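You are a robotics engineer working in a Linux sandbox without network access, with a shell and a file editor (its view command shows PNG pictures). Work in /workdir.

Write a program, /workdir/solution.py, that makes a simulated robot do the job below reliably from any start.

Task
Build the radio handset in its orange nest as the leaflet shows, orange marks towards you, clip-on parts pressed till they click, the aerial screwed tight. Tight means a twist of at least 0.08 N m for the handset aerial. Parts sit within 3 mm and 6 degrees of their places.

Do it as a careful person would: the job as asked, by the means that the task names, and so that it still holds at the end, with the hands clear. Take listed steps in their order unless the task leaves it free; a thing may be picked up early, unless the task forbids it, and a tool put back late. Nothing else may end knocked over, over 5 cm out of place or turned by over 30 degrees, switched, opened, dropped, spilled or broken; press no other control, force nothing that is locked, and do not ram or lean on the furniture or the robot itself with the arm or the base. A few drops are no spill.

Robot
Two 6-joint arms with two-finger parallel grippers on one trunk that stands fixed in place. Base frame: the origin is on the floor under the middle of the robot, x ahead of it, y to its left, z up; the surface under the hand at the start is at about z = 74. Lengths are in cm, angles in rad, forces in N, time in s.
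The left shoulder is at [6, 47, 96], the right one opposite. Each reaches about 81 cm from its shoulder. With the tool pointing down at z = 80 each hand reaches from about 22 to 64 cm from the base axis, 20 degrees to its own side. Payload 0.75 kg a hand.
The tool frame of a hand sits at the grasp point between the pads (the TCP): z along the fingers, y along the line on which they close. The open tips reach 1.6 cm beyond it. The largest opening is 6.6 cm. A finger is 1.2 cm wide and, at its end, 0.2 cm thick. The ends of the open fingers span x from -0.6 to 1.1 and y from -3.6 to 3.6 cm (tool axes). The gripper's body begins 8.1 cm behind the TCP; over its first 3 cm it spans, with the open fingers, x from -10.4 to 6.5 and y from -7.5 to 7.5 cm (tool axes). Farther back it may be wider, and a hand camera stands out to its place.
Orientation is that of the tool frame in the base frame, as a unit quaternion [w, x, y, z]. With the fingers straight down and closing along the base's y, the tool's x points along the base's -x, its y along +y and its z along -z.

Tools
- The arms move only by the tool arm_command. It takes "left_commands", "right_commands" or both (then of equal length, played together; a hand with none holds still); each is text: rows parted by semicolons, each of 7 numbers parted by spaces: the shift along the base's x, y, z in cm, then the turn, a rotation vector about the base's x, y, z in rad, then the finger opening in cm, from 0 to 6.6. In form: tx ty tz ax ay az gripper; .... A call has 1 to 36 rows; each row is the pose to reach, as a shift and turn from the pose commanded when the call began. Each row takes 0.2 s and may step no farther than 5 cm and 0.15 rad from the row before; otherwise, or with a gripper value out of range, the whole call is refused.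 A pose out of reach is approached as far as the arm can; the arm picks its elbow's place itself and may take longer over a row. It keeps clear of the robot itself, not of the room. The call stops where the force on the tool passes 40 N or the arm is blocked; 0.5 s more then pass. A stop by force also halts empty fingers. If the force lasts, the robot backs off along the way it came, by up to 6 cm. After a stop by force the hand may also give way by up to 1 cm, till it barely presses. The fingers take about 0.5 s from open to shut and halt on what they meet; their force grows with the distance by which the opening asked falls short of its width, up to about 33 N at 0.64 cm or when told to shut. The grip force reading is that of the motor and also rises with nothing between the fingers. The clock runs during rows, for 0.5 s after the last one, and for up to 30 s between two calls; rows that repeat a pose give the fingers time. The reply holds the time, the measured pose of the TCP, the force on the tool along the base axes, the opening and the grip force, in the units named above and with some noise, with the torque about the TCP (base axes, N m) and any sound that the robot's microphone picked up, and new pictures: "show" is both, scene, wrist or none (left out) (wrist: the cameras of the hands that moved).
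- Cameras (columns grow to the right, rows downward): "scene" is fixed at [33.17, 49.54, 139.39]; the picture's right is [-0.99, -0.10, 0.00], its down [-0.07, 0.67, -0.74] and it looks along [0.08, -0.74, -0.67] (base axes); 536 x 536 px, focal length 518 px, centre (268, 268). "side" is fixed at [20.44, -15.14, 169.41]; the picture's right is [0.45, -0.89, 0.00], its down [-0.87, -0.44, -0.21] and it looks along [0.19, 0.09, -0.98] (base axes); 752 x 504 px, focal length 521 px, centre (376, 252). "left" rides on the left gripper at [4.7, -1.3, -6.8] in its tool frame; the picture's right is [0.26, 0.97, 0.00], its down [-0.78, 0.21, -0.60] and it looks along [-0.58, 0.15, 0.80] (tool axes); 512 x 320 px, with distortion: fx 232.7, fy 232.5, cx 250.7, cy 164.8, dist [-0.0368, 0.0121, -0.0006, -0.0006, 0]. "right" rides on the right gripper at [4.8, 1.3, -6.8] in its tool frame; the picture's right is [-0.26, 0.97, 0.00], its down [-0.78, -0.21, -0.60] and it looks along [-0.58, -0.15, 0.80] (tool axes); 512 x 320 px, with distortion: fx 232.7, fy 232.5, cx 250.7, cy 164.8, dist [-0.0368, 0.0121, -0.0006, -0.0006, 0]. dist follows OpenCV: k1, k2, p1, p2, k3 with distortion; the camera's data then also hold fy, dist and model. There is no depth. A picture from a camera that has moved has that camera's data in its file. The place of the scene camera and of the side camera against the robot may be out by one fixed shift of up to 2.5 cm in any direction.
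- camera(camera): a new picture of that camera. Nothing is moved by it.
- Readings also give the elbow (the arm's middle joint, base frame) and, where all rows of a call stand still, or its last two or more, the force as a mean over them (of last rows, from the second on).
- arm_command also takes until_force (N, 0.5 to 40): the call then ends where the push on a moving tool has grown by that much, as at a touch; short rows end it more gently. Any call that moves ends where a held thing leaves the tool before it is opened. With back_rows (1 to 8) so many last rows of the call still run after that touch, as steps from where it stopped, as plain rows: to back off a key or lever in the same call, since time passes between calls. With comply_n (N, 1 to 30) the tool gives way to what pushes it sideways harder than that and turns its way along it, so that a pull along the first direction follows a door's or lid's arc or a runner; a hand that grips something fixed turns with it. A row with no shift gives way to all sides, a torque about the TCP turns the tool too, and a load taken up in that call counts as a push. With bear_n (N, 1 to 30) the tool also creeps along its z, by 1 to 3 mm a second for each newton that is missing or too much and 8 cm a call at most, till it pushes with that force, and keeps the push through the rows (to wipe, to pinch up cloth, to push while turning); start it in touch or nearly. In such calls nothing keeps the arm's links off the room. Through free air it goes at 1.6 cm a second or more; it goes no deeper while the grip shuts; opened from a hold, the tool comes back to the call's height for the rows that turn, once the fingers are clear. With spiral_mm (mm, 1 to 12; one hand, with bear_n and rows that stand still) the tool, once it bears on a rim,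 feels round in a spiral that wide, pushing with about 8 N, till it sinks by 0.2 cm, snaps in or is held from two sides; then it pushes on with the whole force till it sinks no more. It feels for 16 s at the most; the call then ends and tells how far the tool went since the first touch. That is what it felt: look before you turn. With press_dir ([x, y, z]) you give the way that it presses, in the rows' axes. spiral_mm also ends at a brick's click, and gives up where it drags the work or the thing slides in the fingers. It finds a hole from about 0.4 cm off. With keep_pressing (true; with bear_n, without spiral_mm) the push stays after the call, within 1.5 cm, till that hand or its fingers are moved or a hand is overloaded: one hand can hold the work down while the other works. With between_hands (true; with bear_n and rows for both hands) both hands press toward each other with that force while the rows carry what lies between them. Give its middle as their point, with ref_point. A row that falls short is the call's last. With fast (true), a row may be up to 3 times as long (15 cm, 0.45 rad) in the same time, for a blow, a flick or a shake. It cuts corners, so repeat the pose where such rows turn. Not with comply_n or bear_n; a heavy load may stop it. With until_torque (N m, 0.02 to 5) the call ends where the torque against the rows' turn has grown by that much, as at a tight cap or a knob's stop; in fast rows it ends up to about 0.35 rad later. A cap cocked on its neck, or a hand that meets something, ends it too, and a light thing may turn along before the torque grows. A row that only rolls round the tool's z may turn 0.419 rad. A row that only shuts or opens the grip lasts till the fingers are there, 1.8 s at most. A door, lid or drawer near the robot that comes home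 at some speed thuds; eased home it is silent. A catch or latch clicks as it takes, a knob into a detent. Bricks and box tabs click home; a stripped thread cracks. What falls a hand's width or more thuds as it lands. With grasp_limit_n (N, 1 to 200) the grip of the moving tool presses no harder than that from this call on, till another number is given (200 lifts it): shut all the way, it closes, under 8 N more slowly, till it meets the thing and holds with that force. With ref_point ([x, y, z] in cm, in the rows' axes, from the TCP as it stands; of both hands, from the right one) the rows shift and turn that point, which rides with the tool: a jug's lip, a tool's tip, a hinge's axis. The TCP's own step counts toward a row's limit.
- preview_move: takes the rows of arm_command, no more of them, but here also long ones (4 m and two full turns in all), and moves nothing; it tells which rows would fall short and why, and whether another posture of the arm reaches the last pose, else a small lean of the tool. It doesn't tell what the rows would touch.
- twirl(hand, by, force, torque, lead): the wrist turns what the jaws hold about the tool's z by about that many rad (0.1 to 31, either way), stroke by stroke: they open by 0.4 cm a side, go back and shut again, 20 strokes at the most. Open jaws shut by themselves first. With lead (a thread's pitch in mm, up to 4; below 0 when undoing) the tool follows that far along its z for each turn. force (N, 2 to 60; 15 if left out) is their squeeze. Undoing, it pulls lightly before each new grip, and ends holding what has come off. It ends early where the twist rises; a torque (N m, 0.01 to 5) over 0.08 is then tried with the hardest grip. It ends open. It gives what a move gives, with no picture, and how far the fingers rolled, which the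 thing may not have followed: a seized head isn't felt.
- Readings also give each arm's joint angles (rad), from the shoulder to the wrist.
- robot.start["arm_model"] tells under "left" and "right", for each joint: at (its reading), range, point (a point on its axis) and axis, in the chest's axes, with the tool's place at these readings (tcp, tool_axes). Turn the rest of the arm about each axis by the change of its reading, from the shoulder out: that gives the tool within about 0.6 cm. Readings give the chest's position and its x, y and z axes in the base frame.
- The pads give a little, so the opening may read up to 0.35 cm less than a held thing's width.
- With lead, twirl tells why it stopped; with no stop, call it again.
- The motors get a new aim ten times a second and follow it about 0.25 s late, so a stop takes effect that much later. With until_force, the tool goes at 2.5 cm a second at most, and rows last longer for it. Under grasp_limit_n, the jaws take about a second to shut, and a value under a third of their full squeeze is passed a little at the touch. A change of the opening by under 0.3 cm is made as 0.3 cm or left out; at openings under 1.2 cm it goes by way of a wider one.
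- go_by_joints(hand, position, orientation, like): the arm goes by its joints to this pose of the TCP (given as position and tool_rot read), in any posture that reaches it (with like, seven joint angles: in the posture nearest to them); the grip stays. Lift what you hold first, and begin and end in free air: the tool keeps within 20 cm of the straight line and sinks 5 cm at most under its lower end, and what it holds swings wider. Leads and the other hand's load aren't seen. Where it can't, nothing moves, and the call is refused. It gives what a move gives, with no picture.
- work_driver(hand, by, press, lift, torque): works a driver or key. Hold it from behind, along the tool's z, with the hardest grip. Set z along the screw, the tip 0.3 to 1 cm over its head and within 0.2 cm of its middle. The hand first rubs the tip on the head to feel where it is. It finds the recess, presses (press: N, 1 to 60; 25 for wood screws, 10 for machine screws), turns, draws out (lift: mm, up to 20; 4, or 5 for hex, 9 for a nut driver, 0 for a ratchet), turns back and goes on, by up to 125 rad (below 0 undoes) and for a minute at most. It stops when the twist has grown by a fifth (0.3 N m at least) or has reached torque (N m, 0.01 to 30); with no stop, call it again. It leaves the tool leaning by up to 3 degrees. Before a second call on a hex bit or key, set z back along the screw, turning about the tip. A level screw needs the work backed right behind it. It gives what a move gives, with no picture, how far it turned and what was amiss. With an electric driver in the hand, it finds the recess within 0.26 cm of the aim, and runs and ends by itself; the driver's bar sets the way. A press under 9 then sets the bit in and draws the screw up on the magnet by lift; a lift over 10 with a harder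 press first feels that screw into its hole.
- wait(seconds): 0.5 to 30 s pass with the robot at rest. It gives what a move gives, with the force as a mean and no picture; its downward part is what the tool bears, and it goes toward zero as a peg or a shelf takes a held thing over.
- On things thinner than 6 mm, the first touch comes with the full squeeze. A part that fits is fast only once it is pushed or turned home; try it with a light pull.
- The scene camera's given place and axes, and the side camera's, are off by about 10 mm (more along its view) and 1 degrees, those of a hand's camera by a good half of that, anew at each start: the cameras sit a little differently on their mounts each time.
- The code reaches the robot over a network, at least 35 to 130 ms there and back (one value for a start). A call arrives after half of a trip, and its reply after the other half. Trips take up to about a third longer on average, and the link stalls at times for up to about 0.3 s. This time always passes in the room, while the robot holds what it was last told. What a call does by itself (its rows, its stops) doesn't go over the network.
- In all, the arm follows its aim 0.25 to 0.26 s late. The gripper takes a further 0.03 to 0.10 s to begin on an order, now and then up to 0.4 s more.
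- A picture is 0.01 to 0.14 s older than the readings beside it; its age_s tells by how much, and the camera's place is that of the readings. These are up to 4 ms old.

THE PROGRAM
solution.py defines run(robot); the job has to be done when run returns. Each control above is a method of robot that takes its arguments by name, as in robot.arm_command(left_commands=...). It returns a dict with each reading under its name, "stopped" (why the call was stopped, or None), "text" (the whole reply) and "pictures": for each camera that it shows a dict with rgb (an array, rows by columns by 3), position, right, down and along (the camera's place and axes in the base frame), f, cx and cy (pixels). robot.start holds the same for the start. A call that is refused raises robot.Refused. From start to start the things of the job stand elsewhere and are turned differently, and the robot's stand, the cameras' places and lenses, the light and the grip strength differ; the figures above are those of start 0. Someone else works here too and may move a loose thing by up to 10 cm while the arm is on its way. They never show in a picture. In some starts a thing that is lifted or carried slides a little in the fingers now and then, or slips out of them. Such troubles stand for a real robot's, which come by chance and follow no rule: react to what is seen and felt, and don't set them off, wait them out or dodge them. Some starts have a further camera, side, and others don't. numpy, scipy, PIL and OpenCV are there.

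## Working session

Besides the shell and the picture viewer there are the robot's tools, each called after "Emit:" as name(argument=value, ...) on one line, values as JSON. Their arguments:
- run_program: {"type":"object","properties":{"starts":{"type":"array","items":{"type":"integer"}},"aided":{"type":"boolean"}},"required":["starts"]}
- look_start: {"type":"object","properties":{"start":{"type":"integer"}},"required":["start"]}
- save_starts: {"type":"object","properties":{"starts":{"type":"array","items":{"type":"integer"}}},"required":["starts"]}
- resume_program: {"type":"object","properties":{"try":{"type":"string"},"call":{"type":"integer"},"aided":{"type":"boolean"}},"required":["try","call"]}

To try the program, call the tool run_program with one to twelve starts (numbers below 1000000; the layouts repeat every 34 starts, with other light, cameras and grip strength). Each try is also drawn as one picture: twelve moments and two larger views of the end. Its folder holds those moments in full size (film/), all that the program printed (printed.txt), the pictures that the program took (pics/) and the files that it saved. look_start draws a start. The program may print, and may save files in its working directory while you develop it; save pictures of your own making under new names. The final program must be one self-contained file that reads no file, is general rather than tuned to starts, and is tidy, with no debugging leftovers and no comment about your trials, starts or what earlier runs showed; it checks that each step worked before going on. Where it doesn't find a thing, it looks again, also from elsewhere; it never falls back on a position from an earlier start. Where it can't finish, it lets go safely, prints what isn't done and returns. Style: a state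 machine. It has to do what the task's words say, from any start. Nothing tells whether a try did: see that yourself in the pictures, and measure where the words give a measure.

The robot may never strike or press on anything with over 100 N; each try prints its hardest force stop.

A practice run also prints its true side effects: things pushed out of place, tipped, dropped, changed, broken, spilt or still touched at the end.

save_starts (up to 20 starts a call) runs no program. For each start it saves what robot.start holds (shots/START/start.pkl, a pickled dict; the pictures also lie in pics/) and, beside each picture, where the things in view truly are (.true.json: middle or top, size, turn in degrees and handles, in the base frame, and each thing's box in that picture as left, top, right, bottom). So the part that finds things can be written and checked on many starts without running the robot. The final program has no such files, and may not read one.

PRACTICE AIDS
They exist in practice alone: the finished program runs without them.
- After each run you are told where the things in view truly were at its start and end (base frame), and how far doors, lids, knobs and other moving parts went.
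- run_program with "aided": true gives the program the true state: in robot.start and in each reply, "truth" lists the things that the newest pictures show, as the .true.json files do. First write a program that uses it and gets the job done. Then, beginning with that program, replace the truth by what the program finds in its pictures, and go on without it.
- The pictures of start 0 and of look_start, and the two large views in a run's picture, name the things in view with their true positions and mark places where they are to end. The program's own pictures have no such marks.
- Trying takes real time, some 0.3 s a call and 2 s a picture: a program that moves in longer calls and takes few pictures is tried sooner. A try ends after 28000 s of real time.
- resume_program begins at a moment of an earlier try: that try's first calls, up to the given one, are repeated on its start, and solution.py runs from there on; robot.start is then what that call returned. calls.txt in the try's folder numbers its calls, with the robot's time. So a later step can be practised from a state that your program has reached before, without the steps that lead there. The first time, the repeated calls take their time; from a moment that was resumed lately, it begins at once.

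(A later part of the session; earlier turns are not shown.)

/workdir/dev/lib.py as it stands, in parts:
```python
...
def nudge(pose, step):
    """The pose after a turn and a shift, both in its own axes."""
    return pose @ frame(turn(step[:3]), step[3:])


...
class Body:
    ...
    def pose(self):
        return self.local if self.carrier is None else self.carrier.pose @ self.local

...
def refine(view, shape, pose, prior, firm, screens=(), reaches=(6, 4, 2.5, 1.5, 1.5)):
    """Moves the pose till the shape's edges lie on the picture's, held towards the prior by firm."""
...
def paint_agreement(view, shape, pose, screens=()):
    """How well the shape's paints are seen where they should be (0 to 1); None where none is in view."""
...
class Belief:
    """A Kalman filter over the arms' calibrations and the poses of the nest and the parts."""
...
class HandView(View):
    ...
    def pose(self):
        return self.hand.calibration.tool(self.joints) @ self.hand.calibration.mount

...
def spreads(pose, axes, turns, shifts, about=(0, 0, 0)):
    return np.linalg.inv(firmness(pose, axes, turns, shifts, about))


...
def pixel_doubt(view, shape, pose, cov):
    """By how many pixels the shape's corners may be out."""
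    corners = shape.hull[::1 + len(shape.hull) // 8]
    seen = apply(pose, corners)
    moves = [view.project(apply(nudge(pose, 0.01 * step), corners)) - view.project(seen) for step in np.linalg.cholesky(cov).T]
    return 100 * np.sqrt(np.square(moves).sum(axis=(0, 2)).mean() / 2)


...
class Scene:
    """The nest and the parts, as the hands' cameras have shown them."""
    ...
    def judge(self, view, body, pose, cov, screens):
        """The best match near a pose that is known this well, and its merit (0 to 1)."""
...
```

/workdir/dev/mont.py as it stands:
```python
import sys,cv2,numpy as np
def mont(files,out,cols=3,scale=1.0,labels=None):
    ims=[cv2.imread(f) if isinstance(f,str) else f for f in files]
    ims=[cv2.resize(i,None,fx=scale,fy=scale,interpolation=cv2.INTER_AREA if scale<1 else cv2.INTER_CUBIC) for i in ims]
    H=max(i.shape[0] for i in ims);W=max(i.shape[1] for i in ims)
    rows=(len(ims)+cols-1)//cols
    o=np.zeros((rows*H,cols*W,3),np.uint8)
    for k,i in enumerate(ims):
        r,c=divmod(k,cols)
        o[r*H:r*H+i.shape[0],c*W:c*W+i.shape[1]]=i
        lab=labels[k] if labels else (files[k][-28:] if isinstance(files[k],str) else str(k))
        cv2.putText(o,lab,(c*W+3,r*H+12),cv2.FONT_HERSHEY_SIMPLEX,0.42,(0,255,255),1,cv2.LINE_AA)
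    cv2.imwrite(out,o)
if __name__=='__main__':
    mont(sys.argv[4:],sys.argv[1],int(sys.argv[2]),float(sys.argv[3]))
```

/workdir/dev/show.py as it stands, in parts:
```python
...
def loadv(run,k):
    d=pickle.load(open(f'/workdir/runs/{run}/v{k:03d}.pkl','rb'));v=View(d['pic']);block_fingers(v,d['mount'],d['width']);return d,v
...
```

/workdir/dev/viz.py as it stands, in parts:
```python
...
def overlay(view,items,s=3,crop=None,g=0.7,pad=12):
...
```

```bash
cd /workdir; cat src/60_scene.py src/70_work.py dev/harness.py dev/show.py; cat solution.py; cat build.sh
```

```text
# ---------------------------------------------------------------- finding things and keeping track of them

TABLE = 74.0
ORTHO = 0.25
# What gives a thing away from above: its paint, the height and half width of the spot, and the spot's place on it.
TELLS = {'nest': ('orange', 0.4, 4.4, (0, 0, NEST_TOP)), 'case': ('dark', 0.8, 3.2, (0, 0, 0.8)),
         'battery': ('orange', 1.2, 1.6, (-0.2, 0, 0.85)), 'board': ('green', 1.2, 2.8, (0, 0, BOARD_TOP)),
         'button': ('green', 0.7, 0.8, (0, 0, 1.2)), 'crystal': ('edgy', 0.6, 0.8, (0, 0, 0.7)),
         'blue stick': ('blue', 1.5, 1.0, (0, 0, 0.6)), 'yellow stick': ('yellow', 1.5, 1.0, (0, 0, 0.6)),
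         'cover': ('dark', COVER_TOP, 1.0, (STICK_X, 0, COVER_TOP)), 'aerial': ('dark', 1.2, 1.0, (0, 0, 1.1)),
         'lens': ('red', 0.7, 0.6, (0, 0, 0.65)), 'blue cap': ('blue', 0.8, 0.9, (0, 0, 0.7)),
         'yellow cap': ('yellow', 0.8, 0.9, (0, 0, 0.7))}


def spreads(pose, axes, turns, shifts, about=(0, 0, 0)):
    return np.linalg.inv(firmness(pose, axes, turns, shifts, about))


def silhouette(view, shape, pose):
    return cv2.convexHull(np.round(view.project(apply(pose, shape.hull))).astype(np.int32))


def pixel_doubt(view, shape, pose, cov):
    """By how many pixels the shape's corners may be out."""
    corners = shape.hull[::1 + len(shape.hull) // 8]
    seen = apply(pose, corners)
    moves = [view.project(apply(nudge(pose, 0.01 * step), corners)) - view.project(seen) for step in np.linalg.cholesky(cov).T]
    return 100 * np.sqrt(np.square(moves).sum(axis=(0, 2)).mean() / 2)


@dataclass
class Sighting:
    """A pose at which a thing may be (in the nest's axes), and how much speaks for it."""
    local: np.ndarray
    merit: float


class Scene:
    """The nest and the parts, as the hands' cameras have shown them."""

    def __init__(self, belief):
        self.belief = belief
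        self.nest, self.parts = Body('nest', nest_shape()), kit()
        self.named = {body.name: body for body in (self.nest, *self.parts)}

    @property
    def level(self):
        return self.nest.pose[2, 3] if self.nest.known else TABLE

    def others(self, view, body):
        return [other for other in self.named.values()
                if other is not body and other.known and other.carrier in (None, self.nest, view.hand)]

    def screens(self, view, body, pose):
        """The things that may hide some of a body at this pose in the camera's axes."""
        x, y, w, h = cv2.boundingRect(silhouette(view, body.shape, pose))
        found = []
        for other in self.others(view, body):
            place = view.sees(other)
            a, b, c, d = cv2.boundingRect(silhouette(view, other.shape, place))
            if apply(place, other.shape.hull)[:, 2].min() > 0.5 and a < x + w and x < a + c and b < y + h and y < b + d:
                found.append((other.shape, place))
        return found

    def judge(self, view, body, pose, cov, screens):
        """The best match near a pose that is known this well, and its merit (0 to 1)."""
        firm, doubt = np.linalg.inv(cov), pixel_doubt(view, body.shape, pose, cov)
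        starts = [pose]
        if doubt > 1.5:
            centre = apply(pose, body.shape.centre)
            along = centre @ pose[:3, :3]
            scale = np.sqrt(along @ cov[3:, 3:] @ along) / (centre @ centre)
            vague = scale * np.ptp(silhouette(view, body.shape, pose), axis=0).max() > 3
            starts += [slide_search(view, body.shape, shift(*(k * scale * centre)) @ pose, 3 * doubt + 2, screens)[1]
                       for k in ((-1.4, 0, 1.4) if vague else (0,))]
        reaches = (10, 7, 5, 3, 2, 1.5, 1.5)[np.searchsorted([-8, -5, -1.5], -doubt):]
        match = max((refine(view, body.shape, start, pose, firm, screens, reaches) for start in starts), key=lambda m: m.count)
        paint = paint_agreement(view, body.shape, match.pose, screens)
        return match, match.share * (0.8 if paint is None else 0.2 + 0.8 * paint)

    def track(self, view, body):
        """Refines what is known of a body and of the camera; gives the match's merit, or None if too little shows."""
        pose = view.sees(body)
        if apply(pose, body.shape.centre)[2] < 3:
            return None
        screens = self.screens(view, body, pose)
        if len(visible_edges(view, body.shape, pose, screens).index) < 16:
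            return None
        match, merit = self.judge(view, body, pose, self.belief.spread(view, body), screens)
        if merit > 0.4:
            self.belief.absorb(view, body, match)
        return merit

    def seeds(self, view, body, most=3):
        """Places in a view that have the body's paint and about its size."""
        paint, height, size, _ = TELLS[body.name]
        eye = view.pose[:3, 3]
        span = np.arange(-36, 36, ORTHO)
        grid = np.stack([*np.meshgrid(eye[0] + span, eye[1] + span), np.full((len(span),) * 2, self.level + height)], -1)
        seen = apply(inverse(view.pose), grid)
        pixels = view.project(seen)
        taken = np.zeros_like(view.blocked)
        for other in self.others(view, body):
            if apply(view.sees(other), other.shape.hull)[:, 2].min() > 0.5:
                cv2.fillConvexPoly(taken, silhouette(view, other.shape, view.sees(other)), 1)
        if paint == 'edgy':
            xx, _, yy = view.slopes[0]
            layer = np.minimum(np.sqrt(xx + yy) / 0.05, 1)[FARTHEST:-FARTHEST, FARTHEST:-FARTHEST] * view.paints[..., 0]
        else:
            layer = view.paints[..., PAINTS.index(paint)]
        free = view.shows(pixels) & (seen[..., 2] > 2) & (view.sample(pixels, cv2.dilate(taken, np.ones((7, 7)))) == 0)
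        free = (free & (grid[..., 0] > 15) & (grid[..., 0] < 72) & (np.abs(grid[..., 1]) < 50)).astype(np.float32)
        layer = view.sample(pixels, np.ascontiguousarray(layer)) * free
        inner, outer = (cv2.GaussianBlur(layer, (0, 0), k * size / ORTHO) for k in (0.7, 1.6))
        response = inner - 1.3 * outer
        peaks = (response >= cv2.dilate(response, np.ones((int(2 * size / ORTHO) | 1,) * 2))) & (response > 0.07)
        self.responses = np.sort(response[peaks])[::-1]
        return grid[peaks][np.argsort(-response[peaks])[:most]]

    def lying(self, view, body, pose, place=0.2, yaw=0.1):
        """The covariance, against the camera, of a thing that rests on the table at about this pose."""
        sensitivity = view.hand.calibration.sensitivity(view.joints, view.pose @ pose)
        slot = self.belief.slots[view.hand.calibration]
        cov = spreads(pose, view.pose[:3, :3].T, (0.02, 0.02, yaw), (place, place, 0.15), body.shape.centre)
        return cov + (0 if self.nest.known else sensitivity @ self.belief.cov[slot, slot] @ sensitivity.T)

    def scan(self, view, body, seed, rests, most=4):
        """The best matches of a body that rests in one of these ways with its tell at about the seed."""
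        _, _, size, spot = TELLS[body.name]
        scale = view.focal[0] / np.linalg.norm(seed - view.pose[:3, 3])
        back, tried = inverse(view.pose), []
        screens = self.screens(view, body, back @ body.resting(np.eye(3), seed * [1, 1, 0] + self.level * Z))
        for rest in rests:
            radius = np.linalg.norm(((body.shape.hull - spot) @ rest.T)[:, :2], axis=1).max()
            turns = getattr(body, 'symmetry', 2) if abs(rest[2, 2]) > 0.9 else 1
            count = 1 if turns == ROUND else max(3, int(np.ceil(max(16, 1.3 * radius * scale) / turns)))
            for k in range(count):
                pose = body.resting(turn(2 * np.pi * k / count / turns * Z) @ rest, self.level * Z)
                pose = shift(*(seed - apply(pose, spot))[:2]) @ pose
                score, pose = slide_search(view, body.shape, back @ pose, 0.9 * size * scale + 2, screens)
                tried.append((score + 0.3 * (paint_agreement(view, body.shape, pose, screens) or 0), pose))
        tried.sort(key=lambda entry: -entry[0])
        self.scores = [t[0] for t in tried[:most]]
        poses = [pose for score, pose in tried[:most] if score > tried[0][0] - 0.15]
        poses += [pose @ spun(np.eye(4), np.pi, body.shape.centre) for pose in poses[:1] if body.name == 'cover']
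        return sorted((self.judge(view, body, pose, self.lying(view, body, pose), screens) for pose in poses),
                      key=lambda entry: -entry[1])

    def find_nest(self, view):
        """Takes the nest from a view, if it shows it."""
        found = [entry for seed in self.seeds(view, self.nest, 2) for entry in self.scan(view, self.nest, seed, (UPRIGHT,))]
        match, merit = max(found, key=lambda entry: entry[1] * entry[0].count, default=(None, 0))
        if merit < 0.55 or match.count < 110:
            return False
        pose = view.pose @ match.pose
        yaw = wrapped(2 * heading(pose) + np.pi) / 2 - np.pi / 2
        self.nest.local = frame(turn(yaw * Z), [*pose[:2, 3], TABLE])
        self.belief.reset(self.nest, np.diag(np.square([1e-4, 1e-4, 0.15, 3, 3, 0.5])))
        pose = match.pose @ frame(turn(np.pi * round(wrapped(yaw - heading(pose)) / np.pi) * Z))
        prior = view.sees(self.nest)
        firm = np.linalg.inv(self.belief.spread(view, self.nest))
        self.belief.absorb(view, self.nest, refine(view, self.nest.shape, pose, prior, firm))
        return True

    def take_in(self, view):
        """Tracks all that is near in a view, the largest first; gives the merits."""
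        near = [(np.ptp(body.shape.hull, axis=0).max() / np.linalg.norm(body.middle - view.pose[:3, 3]), body)
                for body in self.others(view, None)]
        near.sort(key=lambda entry: -entry[0])
        return {body: self.track(view, body) for size, body in near if size > 0.065}

    def put(self, part, carrier, pose, cov):
        part.carrier, part.local = carrier, inverse(carrier.pose) @ pose
        self.belief.reset(part, cov)

    def lay(self, part, pose, place=0.3, yaw=0.08):
        """The part rests on the table at about this pose."""
        up = pose[2, :3]
        rotation = aligning(pose[:3, :3] @ (np.sign(up) * (np.abs(up) == np.abs(up).max())), Z) @ pose[:3, :3]
        pose = part.resting(rotation, apply(pose, part.shape.centre) * [1, 1, 0] + self.level * Z)
        self.put(part, self.nest, pose, spreads(pose, np.eye(3), (0.005, 0.005, yaw), (place, place, 0.03), part.shape.centre))

    def seat_of(self, part):
        """Where the part belongs, by where its host is."""
        host = self.named[part.host]
        if host is self.nest or not host.fitted:
            return self.nest.pose @ part.seat
        turns = host.local @ turns_of(host)
        level = turns[np.argmax(turns[:, 0, 0])]
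        return self.nest.pose @ shift(*(level[:3, 3] - host.seat[:3, 3])) @ spun(part.seat, heading(level), host.seat[:3, 3])

    def relief(self, without=None, fitted=()):
        """All things but one and those in a hand, with some taken to be at their seats already."""
        things = [(body.shape, self.seat_of(body) if body in fitted else body.pose) for body in self.named.values()
                  if body is not without and body.known and body.carrier in (None, self.nest)]
        back = max([self.nest.middle[0] + 17] + [body.middle[0] + 4 for body in self.named.values() if body.known])
        return Relief(self.level, back, things)
# ---------------------------------------------------------------- taking parts up and fitting them


def note(*words):
    print(*words)


class Worker:
    """What the hands can do with a part."""

    def __init__(self, robot):
        self.belief = Belief()
        self.scene = Scene(self.belief)
        self.hands = {side: Hand(robot, side, self.belief) for side in SIDES}
        self.parked = set()
        self.grasps = {}

    def use(self, side):
        """One hand, with the other out of its way."""
        for other in set(SIDES) - {side} - self.parked:
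            hand = self.hands[other]
            if self.scene.nest.known:
                hand.travel(hand.parking, self.scene.relief())
            else:
                hand.swing(hand.joints_for(hand.parking))
        self.parked = set(SIDES) - {side}
        return self.hands[side]

    def planner(self, part):
        if part not in self.grasps:
            self.grasps[part] = grasps_of(part)
        return Planner(part, self.grasps[part], self.hands)

    def see(self, view, part):
        """Takes a view in; the part has to be where it is thought to be."""
        merits = self.scene.take_in(view)
        note('   see', ' '.join(f'{body.name}:{merit:.2f}' for body, merit in merits.items() if merit is not None))
        return merits.get(part)

    def pick(self, part, move):
        hand = self.use(move.side)
        view = hand.travel(part.pose @ move.reach @ shift(z=-STANDOFF), self.scene.relief(), move.opening, look=True)
        before = part.pose
        merit = self.see(view, part)
        note('   moved', gap(before, part.pose).round(2))
        if (merit or 0) < 0.4:
            raise Setback(f'the {part.name} is not where it was')
        goal = part.pose @ move.reach
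        hand.glide(goal @ shift(z=-0.7), 1.2)
        hand.learn(goal @ shift(z=-0.7))
        hand.glide(goal, hand.SLOW)
        note('   miss', hand.miss(goal).round(2))
        hand.settle(goal, 0.15, tries=2)
        hand.grip(0.0)
        note('   width', hand.arm.width, 'of', move.grasp.width, 'miss', hand.miss(goal).round(2))
        if not -0.45 < hand.arm.width - move.grasp.width < 0.2:
            raise Setback(f'the fingers did not close on the {part.name}')
        pose = nudge(hand.pose, gap(hand.pose, goal) * [0, 1, 0, 1, 0, 1]) @ inverse(move.grasp.pose)
        cov = spreads(pose, hand.pose[:3, :3], (0.015, 0.03, 0.015), (0.15, 0.03, 0.12), apply(move.grasp.pose, [PAD_X, 0, 1]))
        self.scene.put(part, hand, pose, cov)
        hand.load = part

    def tool_for(self, hand, target, like):
        """The tool pose, nearest to like, at which the load lies at the target."""
        part = hand.load
        tools = target @ turns_of(part, 360 if part.symmetry == ROUND else None) @ inverse(part.local)
        return tools[np.einsum('nij,ij->n', tools[:, :3, :3], like[:3, :3]).argmax()]

    def let_go(self, hand, play):
        hand.arm.lean = np.zeros(6)
        hand.arm.send([hand.arm.aim_for(hand.arm.joints, 0)])
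        hand.grip(min(WIDEST, hand.arm.width + 0.2 + 2 * play))
        hand.load = None

    def put_down(self, hand, move):
        part = hand.load
        view = hand.travel(raised(self.tool_for(hand, move.target, move.drop), 1.5), self.scene.relief(), look=True)
        before = part.local
        self.see(view, part)
        note('   in hand', gap(inverse(before), inverse(part.local)).round(2))
        goal = self.tool_for(hand, move.target, move.drop)
        hand.glide(raised(goal, -0.15), hand.SLOW)
        note('   miss', hand.miss(goal).round(2))
        pose = part.pose
        self.let_go(hand, PLAY)
        self.scene.lay(part, pose)
        self.see(hand.glide(hand.pose @ shift(z=-STANDOFF), look=True), part)

    def vantage(self, hand, view, goal):
        """A pose near the goal from which the camera sees the load's host past the load."""
        host = self.scene.named[hand.load.host]
        relief, points = self.scene.relief(), hand.points()
        best = None
        for x, y in ((0, 0), (0, 4), (0, -4), (0, 6), (0, -6), (3, 0), (-3, 0)):
            across = unit(goal[:3, 1] * [1, 1, 0])
            pose = shift(*(y * across + x * np.cross(Z, across))) @ goal
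            pose = raised(pose, max(0, 1.2 - relief.headroom(pose[None], points, 1.0)[0]))
            if not np.isfinite(strain(hand.calibration.joints_for(pose))):
                continue
            back = inverse(pose @ hand.calibration.mount)
            screens = [(body.shape, back @ (pose @ body.local if body is hand.load else body.pose))
                       for body in self.scene.others(view, host) if body is hand.load or getattr(body, 'fitted', False)]
            count = len(visible_edges(view, host.shape, back @ host.pose, screens).index)
            worth = min(count, 200) - 8 * np.linalg.norm((pose - goal)[:3, 3])
            if best is None or worth > best[0]:
                best = worth, pose
        return best[1] if best else goal

    def fit(self, hand, move):
        part = hand.load
        relief = self.scene.relief()
        seated = lambda: self.tool_for(hand, self.scene.seat_of(part), move.drop)
        foot = lambda: part.local[:3, 3]
        spot = self.vantage(hand, hand.blank(), raised(seated(), part.entry + 1.0))
        note('   vantage', (spot - seated())[:3, 3].round(1))
        before = part.local
        self.see(hand.travel(spot, relief, look=True), part)
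        note('   in hand', gap(inverse(before), inverse(part.local)).round(2))
        above = raised(seated(), part.entry + 0.25)
        top = raised(above, max(0, hand.pose[2, 3] - above[2, 3]))
        view = hand.run(hand.joints_along(line(hand.pose, top, 5) + line(top, above, 5)), 1.2, look=True)
        hand.learn(above)
        before = part.local
        self.see(view, part)
        note('   in hand', gap(inverse(before), inverse(part.local)).round(2), 'goal moved', (raised(seated(), part.entry + 0.25) - above)[:3, 3].round(2))
        goal = seated()
        hand.settle(raised(goal, part.entry + 0.25), 0.04, foot())
        note('   hover miss', hand.miss(goal, foot()).round(2))
        hand.glide(raised(goal, -0.1), 0.25)
        note('   down miss', hand.miss(goal, foot()).round(2), hand.arm.force, hand.arm.sounds)
        for force in (8, 14, 20, 26, 32):
            hand.press(goal, foot(), force)
            note('   press', force, hand.miss(goal, foot()).round(2), hand.arm.force, hand.arm.sounds, hand.arm.reply['text'][-150:] if force == 8 else '')
            if hand.arm.sounds:
                break
        hand.arm.sounds.clear()
        self.see(hand.look(), part)
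        pose = part.pose
        self.let_go(hand, SEAT_PLAY)
        self.scene.put(part, self.scene.nest, pose, spreads(pose, np.eye(3), 0.03, 0.1))
        self.see(hand.glide(raised(hand.pose, 3.0), look=True), part)
        part.fitted = True
        note('   seated off', gap(self.tool_like(part), part.pose).round(2))

    def tool_like(self, part):
        seats = self.scene.seat_of(part) @ turns_of(part, 360 if part.symmetry == ROUND else None)
        return seats[np.einsum('nij,ij->n', seats[:, :3, :3], part.pose[:3, :3]).argmax()]
import sys,os; sys.path.insert(0,'/workdir/dev')
from common import *
import lib,traceback,viz
LOG=[]
def _note(*w):
    with open('notes.txt','a') as f: print(*w,file=f)
lib.note=note=_note
class Counter:
    def __init__(s,robot,n=0): s._r=robot;s.n=n;s.start=robot.start;s.Refused=robot.Refused;s.truth={};s.t=0;s.grab(robot.start)
    def grab(s,r):
        s.t=r.get('t',s.t)
        for t in r.get('truth') or []:
            if t['name'] in NAMES: s.truth[NAMES[t['name']]]=t
    def __getattr__(s,k):
        f=getattr(s._r,k)
        def g(**a):
            r=f(**a);s.n+=1;s.grab(r)
            if r.get('stopped'): note('   STOP',r['stopped'])
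            return r
        return g
def attach(w,robot):
    for h in w.hands.values(): h.robot=h.arm.robot=robot
def checkpoint(w,robot,tag):
    attach(w,None);g=w.grasps;w.grasps={}
    pickle.dump((w,robot.n,robot.truth),open(f'ck_{tag}.pkl','wb'));attach(w,robot);w.grasps=g;note(f'CHECKPOINT {tag} call {robot.n} t {robot.t}')
_take=Scene.take_in;NV=[0]
def take_in(self,view):
    pri={b.name:view.sees(b) for b in self.others(view,None)}
    m=_take(self,view);NV[0]+=1
    pic=view.hand.arm.reply.get('pictures',{}).get(view.hand.side)
    pickle.dump(dict(pic=view.picture,side=view.hand.side,mount=view.hand.calibration.mount,width=view.width,cam=view.pose,prior=pri,post={b.name:view.sees(b) for b in self.others(view,None)},merits={b.name:x for b,x in m.items()},held=view.hand.load and view.hand.load.name),open('v%03d.pkl'%NV[0],'wb'))
    note('   [v%03d]'%NV[0]);return m
Scene.take_in=take_in
_init=HandView.__init__
def init(self,picture,hand): _init(self,picture,hand);self.picture=picture
HandView.__init__=init
def aided_survey(w,robot):
    sc=w.scene;views=[]
    for h in w.hands.values(): h.arm.regain()
    for s in ('left','right'):
        h=w.use(s);k=SIDES[s]
        for e,az in (((-3,5,29),-90),((0,12,26),0),((-16,9,25),180)):
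            N=sc.nest.pose[:3,3] if sc.nest.known else np.array([46,0,74.])
            v=h.swing(h.joints_for(h.aimed(N+np.multiply(e,[1,k,1]),N,np.radians(az)*k)),look=True)
            note('nest',sc.track(v,sc.nest) if sc.nest.known else sc.find_nest(v))
    T={NAMES[n]:t for n,t in truth(START).items() if n in NAMES};off=sc.nest.pose[:3,3]-[*NESTS[START][:2],74]
    for p in sc.parts: sc.lay(p,shift(*off)@tpose(T[p.name]),.4,.05)
def inspect(w,part):
    sc=w.scene;c=part.middle;h=w.use('left' if c[1]>0 else 'right');k=SIDES[h.side];best=None
    for az in np.radians(np.arange(0,360,30)):
        T=h.aimed(c+14*unit(Z+.25*unit((h.arm.linkage.shoulder-c)*[1,1,0])),c,az);q=h.calibration.joints_for(T);cost=strain(q)+.2*np.abs(q-h.arm.joints).max()
        if sc.relief().headroom(T[None],h.points(6.6),1.0)[0]>1 and (best is None or cost<best[0]): best=cost,T
    v=h.travel(best[1],sc.relief(),6.6,look=True);sc.take_in(v)
    seed=apply(part.pose,TELLS[part.name][3]);part.local=None
    r=sc.scan(v,part,seed,part.rests[:1]);note('inspect',[(round(float(e[1]),2),(v.pose@e[0].pose)[:3,2].round(2)) for e in r])
    sc.lay(part,v.pose@r[0][0].pose);sc.track(v,part)
START=int(os.getcwd().split('start')[-1]) if 'runs' in os.getcwd() else 0
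def work(robot,names,resume=None,fitter=None):
    if resume:
        w,n,tr=pickle.load(open(resume,'rb'));robot=Counter(robot,n);attach(w,robot);robot.start=pickle.load(open(f'/workdir/shots/{START}/start.pkl','rb'))
    else:
        robot=Counter(robot);w=Worker(robot);aided_survey(w,robot);checkpoint(w,robot,'survey')
    sc=w.scene
    try:
        for n in names:
            p=sc.named[n];note('====',n,'t',robot.t)
            if abs(p.pose[2,2])<.5: inspect(w,p)
            for k in range(4):
                ch=w.planner(p).chain(p.pose,sc.seat_of(p),sc.relief(without=p))
                tl=lambda T:int(np.degrees(np.arcsin(T[2,0])))
                note('plan',[(m.side,tl(p.pose@m.reach) if m is ch[0] else '',tl(m.drop),round(float(m.cost),1),apply(m.grasp.pose,[PAD_X,0,TIP]).round(1)) for m in ch])
                w.pick(p,ch[0]);h=w.hands[ch[0].side]
                if len(ch)==1: break
                w.put_down(h,ch[0])
            checkpoint(w,robot,n.replace(' ','')+'_held');pickle.dump(ch[0],open('move_%s.pkl'%n.replace(' ',''),'wb'))
            w.fit(h,ch[0]);t=robot.truth.get(n);note('   truth',t and (t['centre'],t['yaw'],t['tilt']))
            checkpoint(w,robot,n.replace(' ',''))
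    except Exception: note(traceback.format_exc())
    return w,robot
from common import *
import viz
from mont import mont
def loadv(run,k):
    d=pickle.load(open(f'/workdir/runs/{run}/v{k:03d}.pkl','rb'));v=View(d['pic']);block_fingers(v,d['mount'],d['width']);return d,v
SH={'nest':nest_shape(),**{p.name:p.shape for p in kit()}}
def draw(d,v,s=2,key='post',crop=None):
    it=[(SH[n],P,[(SH[m],Q) for m,Q in d[key].items() if m!=n and apply(Q,SH[m].hull)[:,2].min()>.5]) for n,P in d[key].items() if d['merits'].get(n) is not None]
    return viz.overlay(v,it,s,crop)
if __name__=='__main__':
    a=sys.argv[1:];raw='raw' in a;zoom='zoom' in a;ks=[int(x) for x in a[1:] if x.isdigit()];ims=[]
    for k in ks:
        d,v=loadv(a[0],k);s=3 if zoom else 1.5 if len(ks)<=4 else 1
        crop=(150,50,360,230) if zoom else None
        im=viz.overlay(v,[],s,crop) if raw else draw(d,v,s,crop=crop);ims.append(im)
    mont(ims,'/workdir/tmp/a.png',2 if len(ks)<=4 else 3,labels=[str(k) for k in ks])
import sys; sys.path.insert(0,'/workdir/dev')
from harness import *
def run(robot):
    work(robot,['case','battery','board','crystal','button','blue stick','yellow stick','cover'])
#!/bin/bash
# usage: build.sh [extra file]  -> solution.py ; always writes dev/lib.py
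cd /workdir
python3 - "$@" <<'P'
import glob,sys
txt='\n\n\n'.join(open(f).read().strip('\n') for f in sorted(glob.glob('src/*.py')))+'\n'
open('dev/lib.py','w').write(txt)
if len(sys.argv)>1:
    if sys.argv[1]!='final': txt+='\n\n'+'\n\n'.join(open(f).read() for f in sys.argv[1:])
    open('solution.py','w').write(txt)
P
```

```bash
cd /workdir; cat runs/015_start21/notes.txt; cat dev/viz.py dev/common.py dev/c4.py dev/c5.py; export OPENBLAS_NUM_THREADS=1; cd dev; python3 show.py 015_start21 1 raw; cp ../tmp/a.png ../tmp/b.png; python3 show.py 015_start21 1; python3 mont.py ../tmp/c.png 1 1 ../tmp/b.png ../tmp/a.png
```

```text
nest True
nest 0.7871463208122487
nest 0.7654454004103296
nest 0.7211800231649982
nest 0.776428337210123
nest 0.7463157899196864
CHECKPOINT survey call 12 t 51.5
==== case t 51.5
plan [('right', 7, 7, 0.6, array([-0. ,  0. ,  0.4]))]
   [v001]
   see case:0.35 nest:0.86 cover:0.82
   moved [-0.    0.    0.   -0.15 -0.17  0.  ]
Traceback (most recent call last):
  File "/workdir/dev/harness.py", line 72, in work
    w.pick(p,ch[0]);h=w.hands[ch[0].side]
    ~~~~~~^^^^^^^^^
  File "/workdir/dev/lib.py", line 1556, in pick
    raise Setback(f'the {part.name} is not where it was')
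lib.Setback: the case is not where it was

import sys,pickle,json,glob; sys.path.insert(0,'/workdir/dev')
from lib import *
from mont import mont
np.set_printoptions(precision=3,suppress=True,linewidth=160)
def bgr(view,g=0.7): return (np.clip(view.rgb/1.15,0,1)**g*255).astype('u1')[...,::-1].copy()
def overlay(view,items,s=3,crop=None,g=0.7,pad=12):
    im=cv2.resize(bgr(view,g),None,fx=s,fy=s,interpolation=cv2.INTER_CUBIC)
    allp=[]
    for k,it in enumerate(items):
        shape,pose=it[:2];scr=it[2] if len(it)>2 else ()
        e=visible_edges(view,shape,pose,scr,most=1500)
        if len(e.index)==0: continue
        off,cl=edge_offsets(view,e,1.5); allp.append(e.pixels)
        for p,o,c in zip(e.pixels,off,cl):
            col=(0,255,0) if c>.5 and abs(o)<.8 else (255,0,255)
            cv2.circle(im,tuple(int(x) for x in np.round(((p+.5)*s-.5)*16)),14 if s>=3 else 8,col,-1,cv2.LINE_AA,4)
    if crop is True and allp:
        P=np.vstack(allp);a=np.maximum(P.min(0)-pad,0);b=P.max(0)+pad;crop=(*a,*b)
    if crop not in (None,True):
        x0,y0,x1,y1=[int(c*s) for c in crop];im=im[y0:y1,x0:x1]
    return im
def loadpic(f):
    j=json.load(open(f[:-4]+'.json'));j['rgb']=cv2.imread(f)[...,::-1];return j
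def ortho(view,pose,z,ext,S,g=0.7):
    u,v=np.meshgrid(np.arange(-ext[0],ext[0],1/S),np.arange(ext[1],-ext[1],-1/S))
    uv=view.project(apply(pose,np.stack([u,v,np.full_like(u,z)],-1))).astype('f4')
    im=cv2.remap(bgr(view,g),uv[...,0],uv[...,1],cv2.INTER_CUBIC)
    for x in range(-int(ext[0]),int(ext[0])+1):
        for y in range(-int(ext[1]),int(ext[1])+1):
            cv2.drawMarker(im,(int(round((x+ext[0])*S)),int(round((ext[1]-y)*S))),(255,255,0) if x and y else (0,0,255),cv2.MARKER_CROSS,5)
    return im
def crude_fingers(view):
    d=(cv2.GaussianBlur(view.rgb.max(2),(0,0),1)<0.33).astype('u1')
    d=cv2.morphologyEx(d,cv2.MORPH_OPEN,np.ones((5,5),'u1'))
    m=np.zeros_like(d)
    return m
def bundle(builder,par,free,obs,iters=6,sig=None,verbose=True,reach=(3,2,1.5,1.5,1.5,1.5,1.5,1.5)):
    """obs: list of [view,pose,screens]; refines params and poses"""
    par=dict(par);p0=dict(par)
    for it in range(iters):
        sh=builder(par);tabs=[]
        for k in free:
            for eps in (1e-4,-1e-4):
                t=builder({**par,k:par[k]+eps}).table
                if t.shape==sh.table.shape: break
            tabs.append((t[:,:3]-sh.table[:,:3])/eps)
        n=len(free);H=np.zeros((n+6*len(obs),)*2);g=np.zeros(len(H));rs=[]
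        for i,o in enumerate(obs):
            e=visible_edges(o[0],sh,o[1],o[2] if len(o)>2 else (),most=2000)
            if len(e.index)<8: continue
            off,cl=edge_offsets(o[0],e,reach[min(it,7)]);J=edge_jacobian(o[0],e,o[1])
            A=np.c_[np.array([(t[e.index]*J[:,3:]).sum(1) for t in tabs]).T,J]
            w=cl*e.weights/(1+(off/(0.5*reach[min(it,7)]))**2)**2/0.25
            ix=np.r_[np.arange(n),n+6*i+np.arange(6)]
            H[np.ix_(ix,ix)]+=A.T@(A*w[:,None]);g[ix]+=A.T@(w*off);rs.append(np.sqrt((w*off**2).sum()/w.sum()))
            if len(o)>3:
                F=o[4];H[np.ix_(ix[n:],ix[n:])]+=F;g[ix[n:]]+=F@gap(o[1],o[3])
        for j,k in enumerate(free): H[j,j]+=1/0.3**2;g[j]+=(p0[k]-par[k])/0.3**2
        H+=np.eye(len(H))*1e-2
        d=np.linalg.solve(H,g);C=np.linalg.inv(H)
        for j,k in enumerate(free): par[k]+=d[j]
        for i,o in enumerate(obs): o[1]=nudge(o[1],d[n+6*i:n+6*i+6])
    if verbose: print(' '.join('%s=%.3f(%.3f)'%(k,par[k],np.sqrt(C[j,j])) for j,k in enumerate(free)),'rms',np.mean(rs).round(3))
    return par
import sys,time,pickle; sys.path.insert(0,'/workdir/dev')
from lib import *
from truth import truth
np.set_printoptions(precision=3,suppress=True,linewidth=170)
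NAMES={'handset case':'case','nine-volt battery':'battery','circuit board':'board','radio crystal':'crystal','green power button':'button','blue stick unit':'blue stick','yellow stick unit':'yellow stick','handset cover':'cover','handset aerial':'aerial','red lamp lens':'lens','blue thumb cap':'blue cap','yellow thumb cap':'yellow cap'}
def tpose(t):
    R=turn([0,0,np.radians(t['yaw'])])
    if t['tilt']>45: R=R@turn([np.pi/2,0,0]) if 'crystal' in t['name'] else R@turn([0,np.pi/2,0])
    c=np.array(t['centre'],float)
    return frame(R,c-R[:,2]*t['size'][2]/2)
NESTS=pickle.load(open('/workdir/dev/nests.pkl','rb'))
from off import *
res=[];ims=[]
fs=sorted(glob.glob('../runs/014_*/log.pkl'));k=int(sys.argv[1])
for f in fs[k::2]:
    s=int(f.split('start')[1].split('/')[0]);log,b,H=load(f);sc=Scene(b);t=time.time();T={NAMES[n]:v for n,v in truth(s).items() if n in NAMES}
    for l in log:
        v=view_of(l,H);sc.track(v,sc.nest) if sc.nest.known else sc.find_nest(v)
    off=sc.nest.pose[:3,3]-[*NESTS[s][:2],74];tt={}
    for i,l in enumerate(log):
        v=view_of(l,H);sc.track(v,sc.nest)
        for p in sc.parts:
            t1=time.time()
            for j,seed in enumerate(sc.seeds(v,p)):
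                r=sc.scan(v,p,seed,p.rests);m,merit=r[0];P=v.pose@m.pose
                res.append(dict(resp=sc.responses[j],rank=j,score=sc.scores[0],s=s,i=i,name=p.name,merit=merit,share=m.share,count=m.count,err=apply(P,p.shape.centre)-off-T[p.name]['centre'],serr=seed-off-T[p.name]['centre'],P=P,TP=tpose(T[p.name]),cam=m.pose,second=[(e[1],v.pose@e[0].pose) for e in r[1:]]))
            tt[p.name]=tt.get(p.name,0)+time.time()-t1
    print(s,'%.0fs'%(time.time()-t),[int(x) for x in tt.values()],flush=True)
    pickle.dump(res,open(f'../tmp/c4_{k}.pkl','wb'))
from off import *
res=sum([pickle.load(open(f'../tmp/c4_{k}.pkl','rb')) for k in (0,1)],[])
for p in kit():
    R_=[r for r in res if r['name']==p.name];good=lambda r:np.linalg.norm(r['err'][:2])<1.5
    ss=sorted({r['s'] for r in res})
    bt=[max([r['merit'] for r in R_ if r['s']==s and good(r)],default=0) for s in ss];bf=[max([r['merit'] for r in R_ if r['s']==s and not good(r)],default=0) for s in ss]
    print('%-12s'%p.name,len(R_),'T',' '.join('%2d'%(99*x) for x in bt),' F',' '.join('%2d'%(99*x) for x in bf))
print(ss)
```

View /workdir/tmp/c.png

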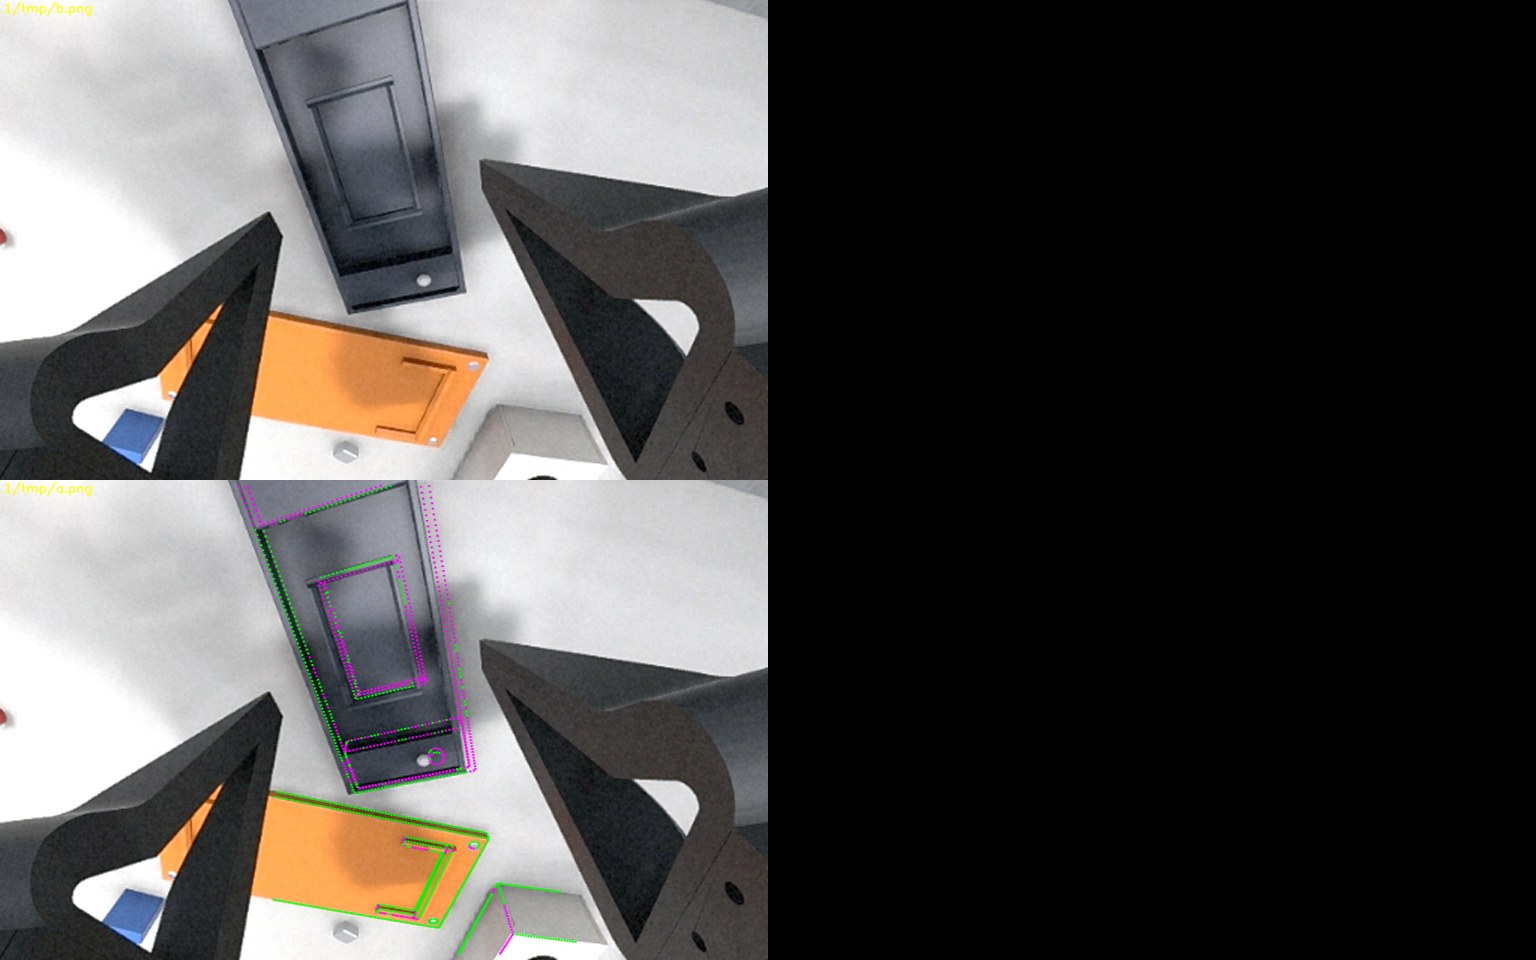

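```bash
cd /workdir/dev; export OPENBLAS_NUM_THREADS=1; cat > d1.py <<'E'
from show import *
d,v=loadv('015_start21',1);v.pose=d['cam']
sc=Scene(Belief());b=sc.named['case'];P=d['prior']['case']
cov=spreads(P,v.pose[:3,:3].T,(.01,.01,.05),(.45,.45,.1),b.shape.centre)
print(pixel_doubt(v,b.shape,P,cov))
m,me=sc.judge(v,b,P,cov,[]);print(m.share,m.count,me,gap(P,m.pose),paint_agreement(v,b.shape,m.pose))
cv2.imwrite('../tmp/a.png',viz.overlay(v,[(b.shape,m.pose)],3,(130,0,340,230)))
E
python3 d1.py
```

```text
11.107108781193784
0.6438316450829069 256.0518452494721 0.46746184526344237 [-0.002 -0.032 -0.012 -0.036 -0.357  0.098] 0.6575778
```

View /workdir/tmp/a.png

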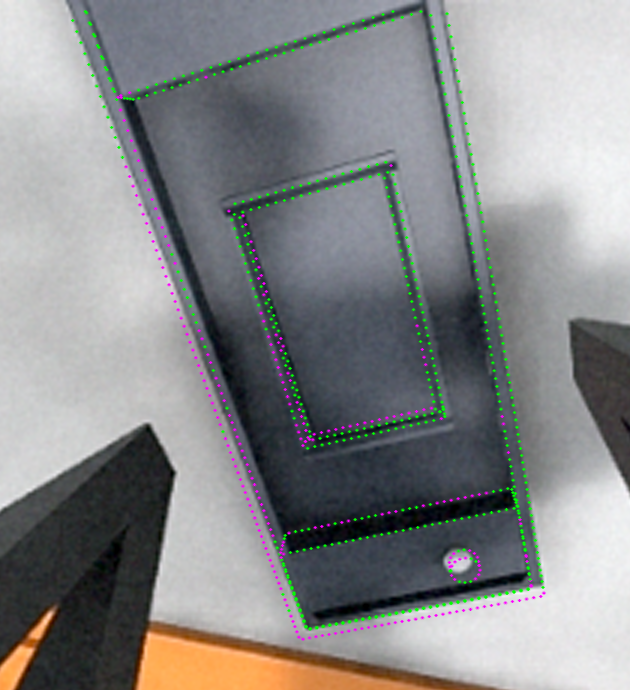

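```bash
cd /workdir/dev; export OPENBLAS_NUM_THREADS=1; cat > d1.py <<'E'
from show import *
d,v=loadv('015_start21',1);v.pose=d['cam']
sc=Scene(Belief());b=sc.named['case'];P=d['prior']['case']
cov=spreads(P,v.pose[:3,:3].T,(.01,.01,.05),(.45,.45,.2),b.shape.centre)
rng=np.random.default_rng(0);R=[]
for k in range(30):
    m=refine(v,b.shape,nudge(P,np.linalg.cholesky(cov)@rng.normal(size=6)),P,np.linalg.inv(cov),[],(10,7,5,3,2,1.5,1.5));R.append(m)
R.sort(key=lambda m:-m.count)
for m in R[:12]: print(m.share.round(2),m.count.round(),gap(P,m.pose))
m=R[0]
cv2.imwrite('../tmp/b.png',viz.overlay(v,[(b.shape,m.pose)],4,(140,0,330,220)))
cv2.imwrite('../tmp/c.png',viz.overlay(v,[],4,(140,0,330,220),g=.5))
cv2.imwrite('../tmp/a.png',np.hstack([cv2.imread('../tmp/b.png'),cv2.imread('../tmp/c.png')]))
E
python3 d1.py
```

```text
0.66 266.0 [ 0.008 -0.005 -0.004 -0.038 -0.318 -0.103]
0.67 266.0 [ 0.001  0.011 -0.007 -0.099 -0.376  0.418]
0.67 266.0 [ 0.001  0.011 -0.007 -0.098 -0.376  0.418]
0.67 266.0 [ 0.     0.011 -0.007 -0.099 -0.376  0.418]
0.65 264.0 [ 0.005 -0.002 -0.005  0.248 -0.326 -0.138]
0.65 263.0 [ 0.005 -0.002 -0.005  0.246 -0.326 -0.136]
0.64 260.0 [-0.002  0.011 -0.006  0.373 -0.335 -0.19 ]
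0.64 256.0 [-0.002 -0.031 -0.012 -0.037 -0.358  0.107]
0.64 256.0 [-0.002 -0.031 -0.012 -0.037 -0.357  0.104]
0.64 255.0 [-0.002 -0.031 -0.012 -0.036 -0.357  0.104]
0.64 254.0 [-0.001 -0.032 -0.012 -0.035 -0.353  0.095]
0.64 254.0 [-0.002 -0.031 -0.012 -0.036 -0.357  0.103]
```

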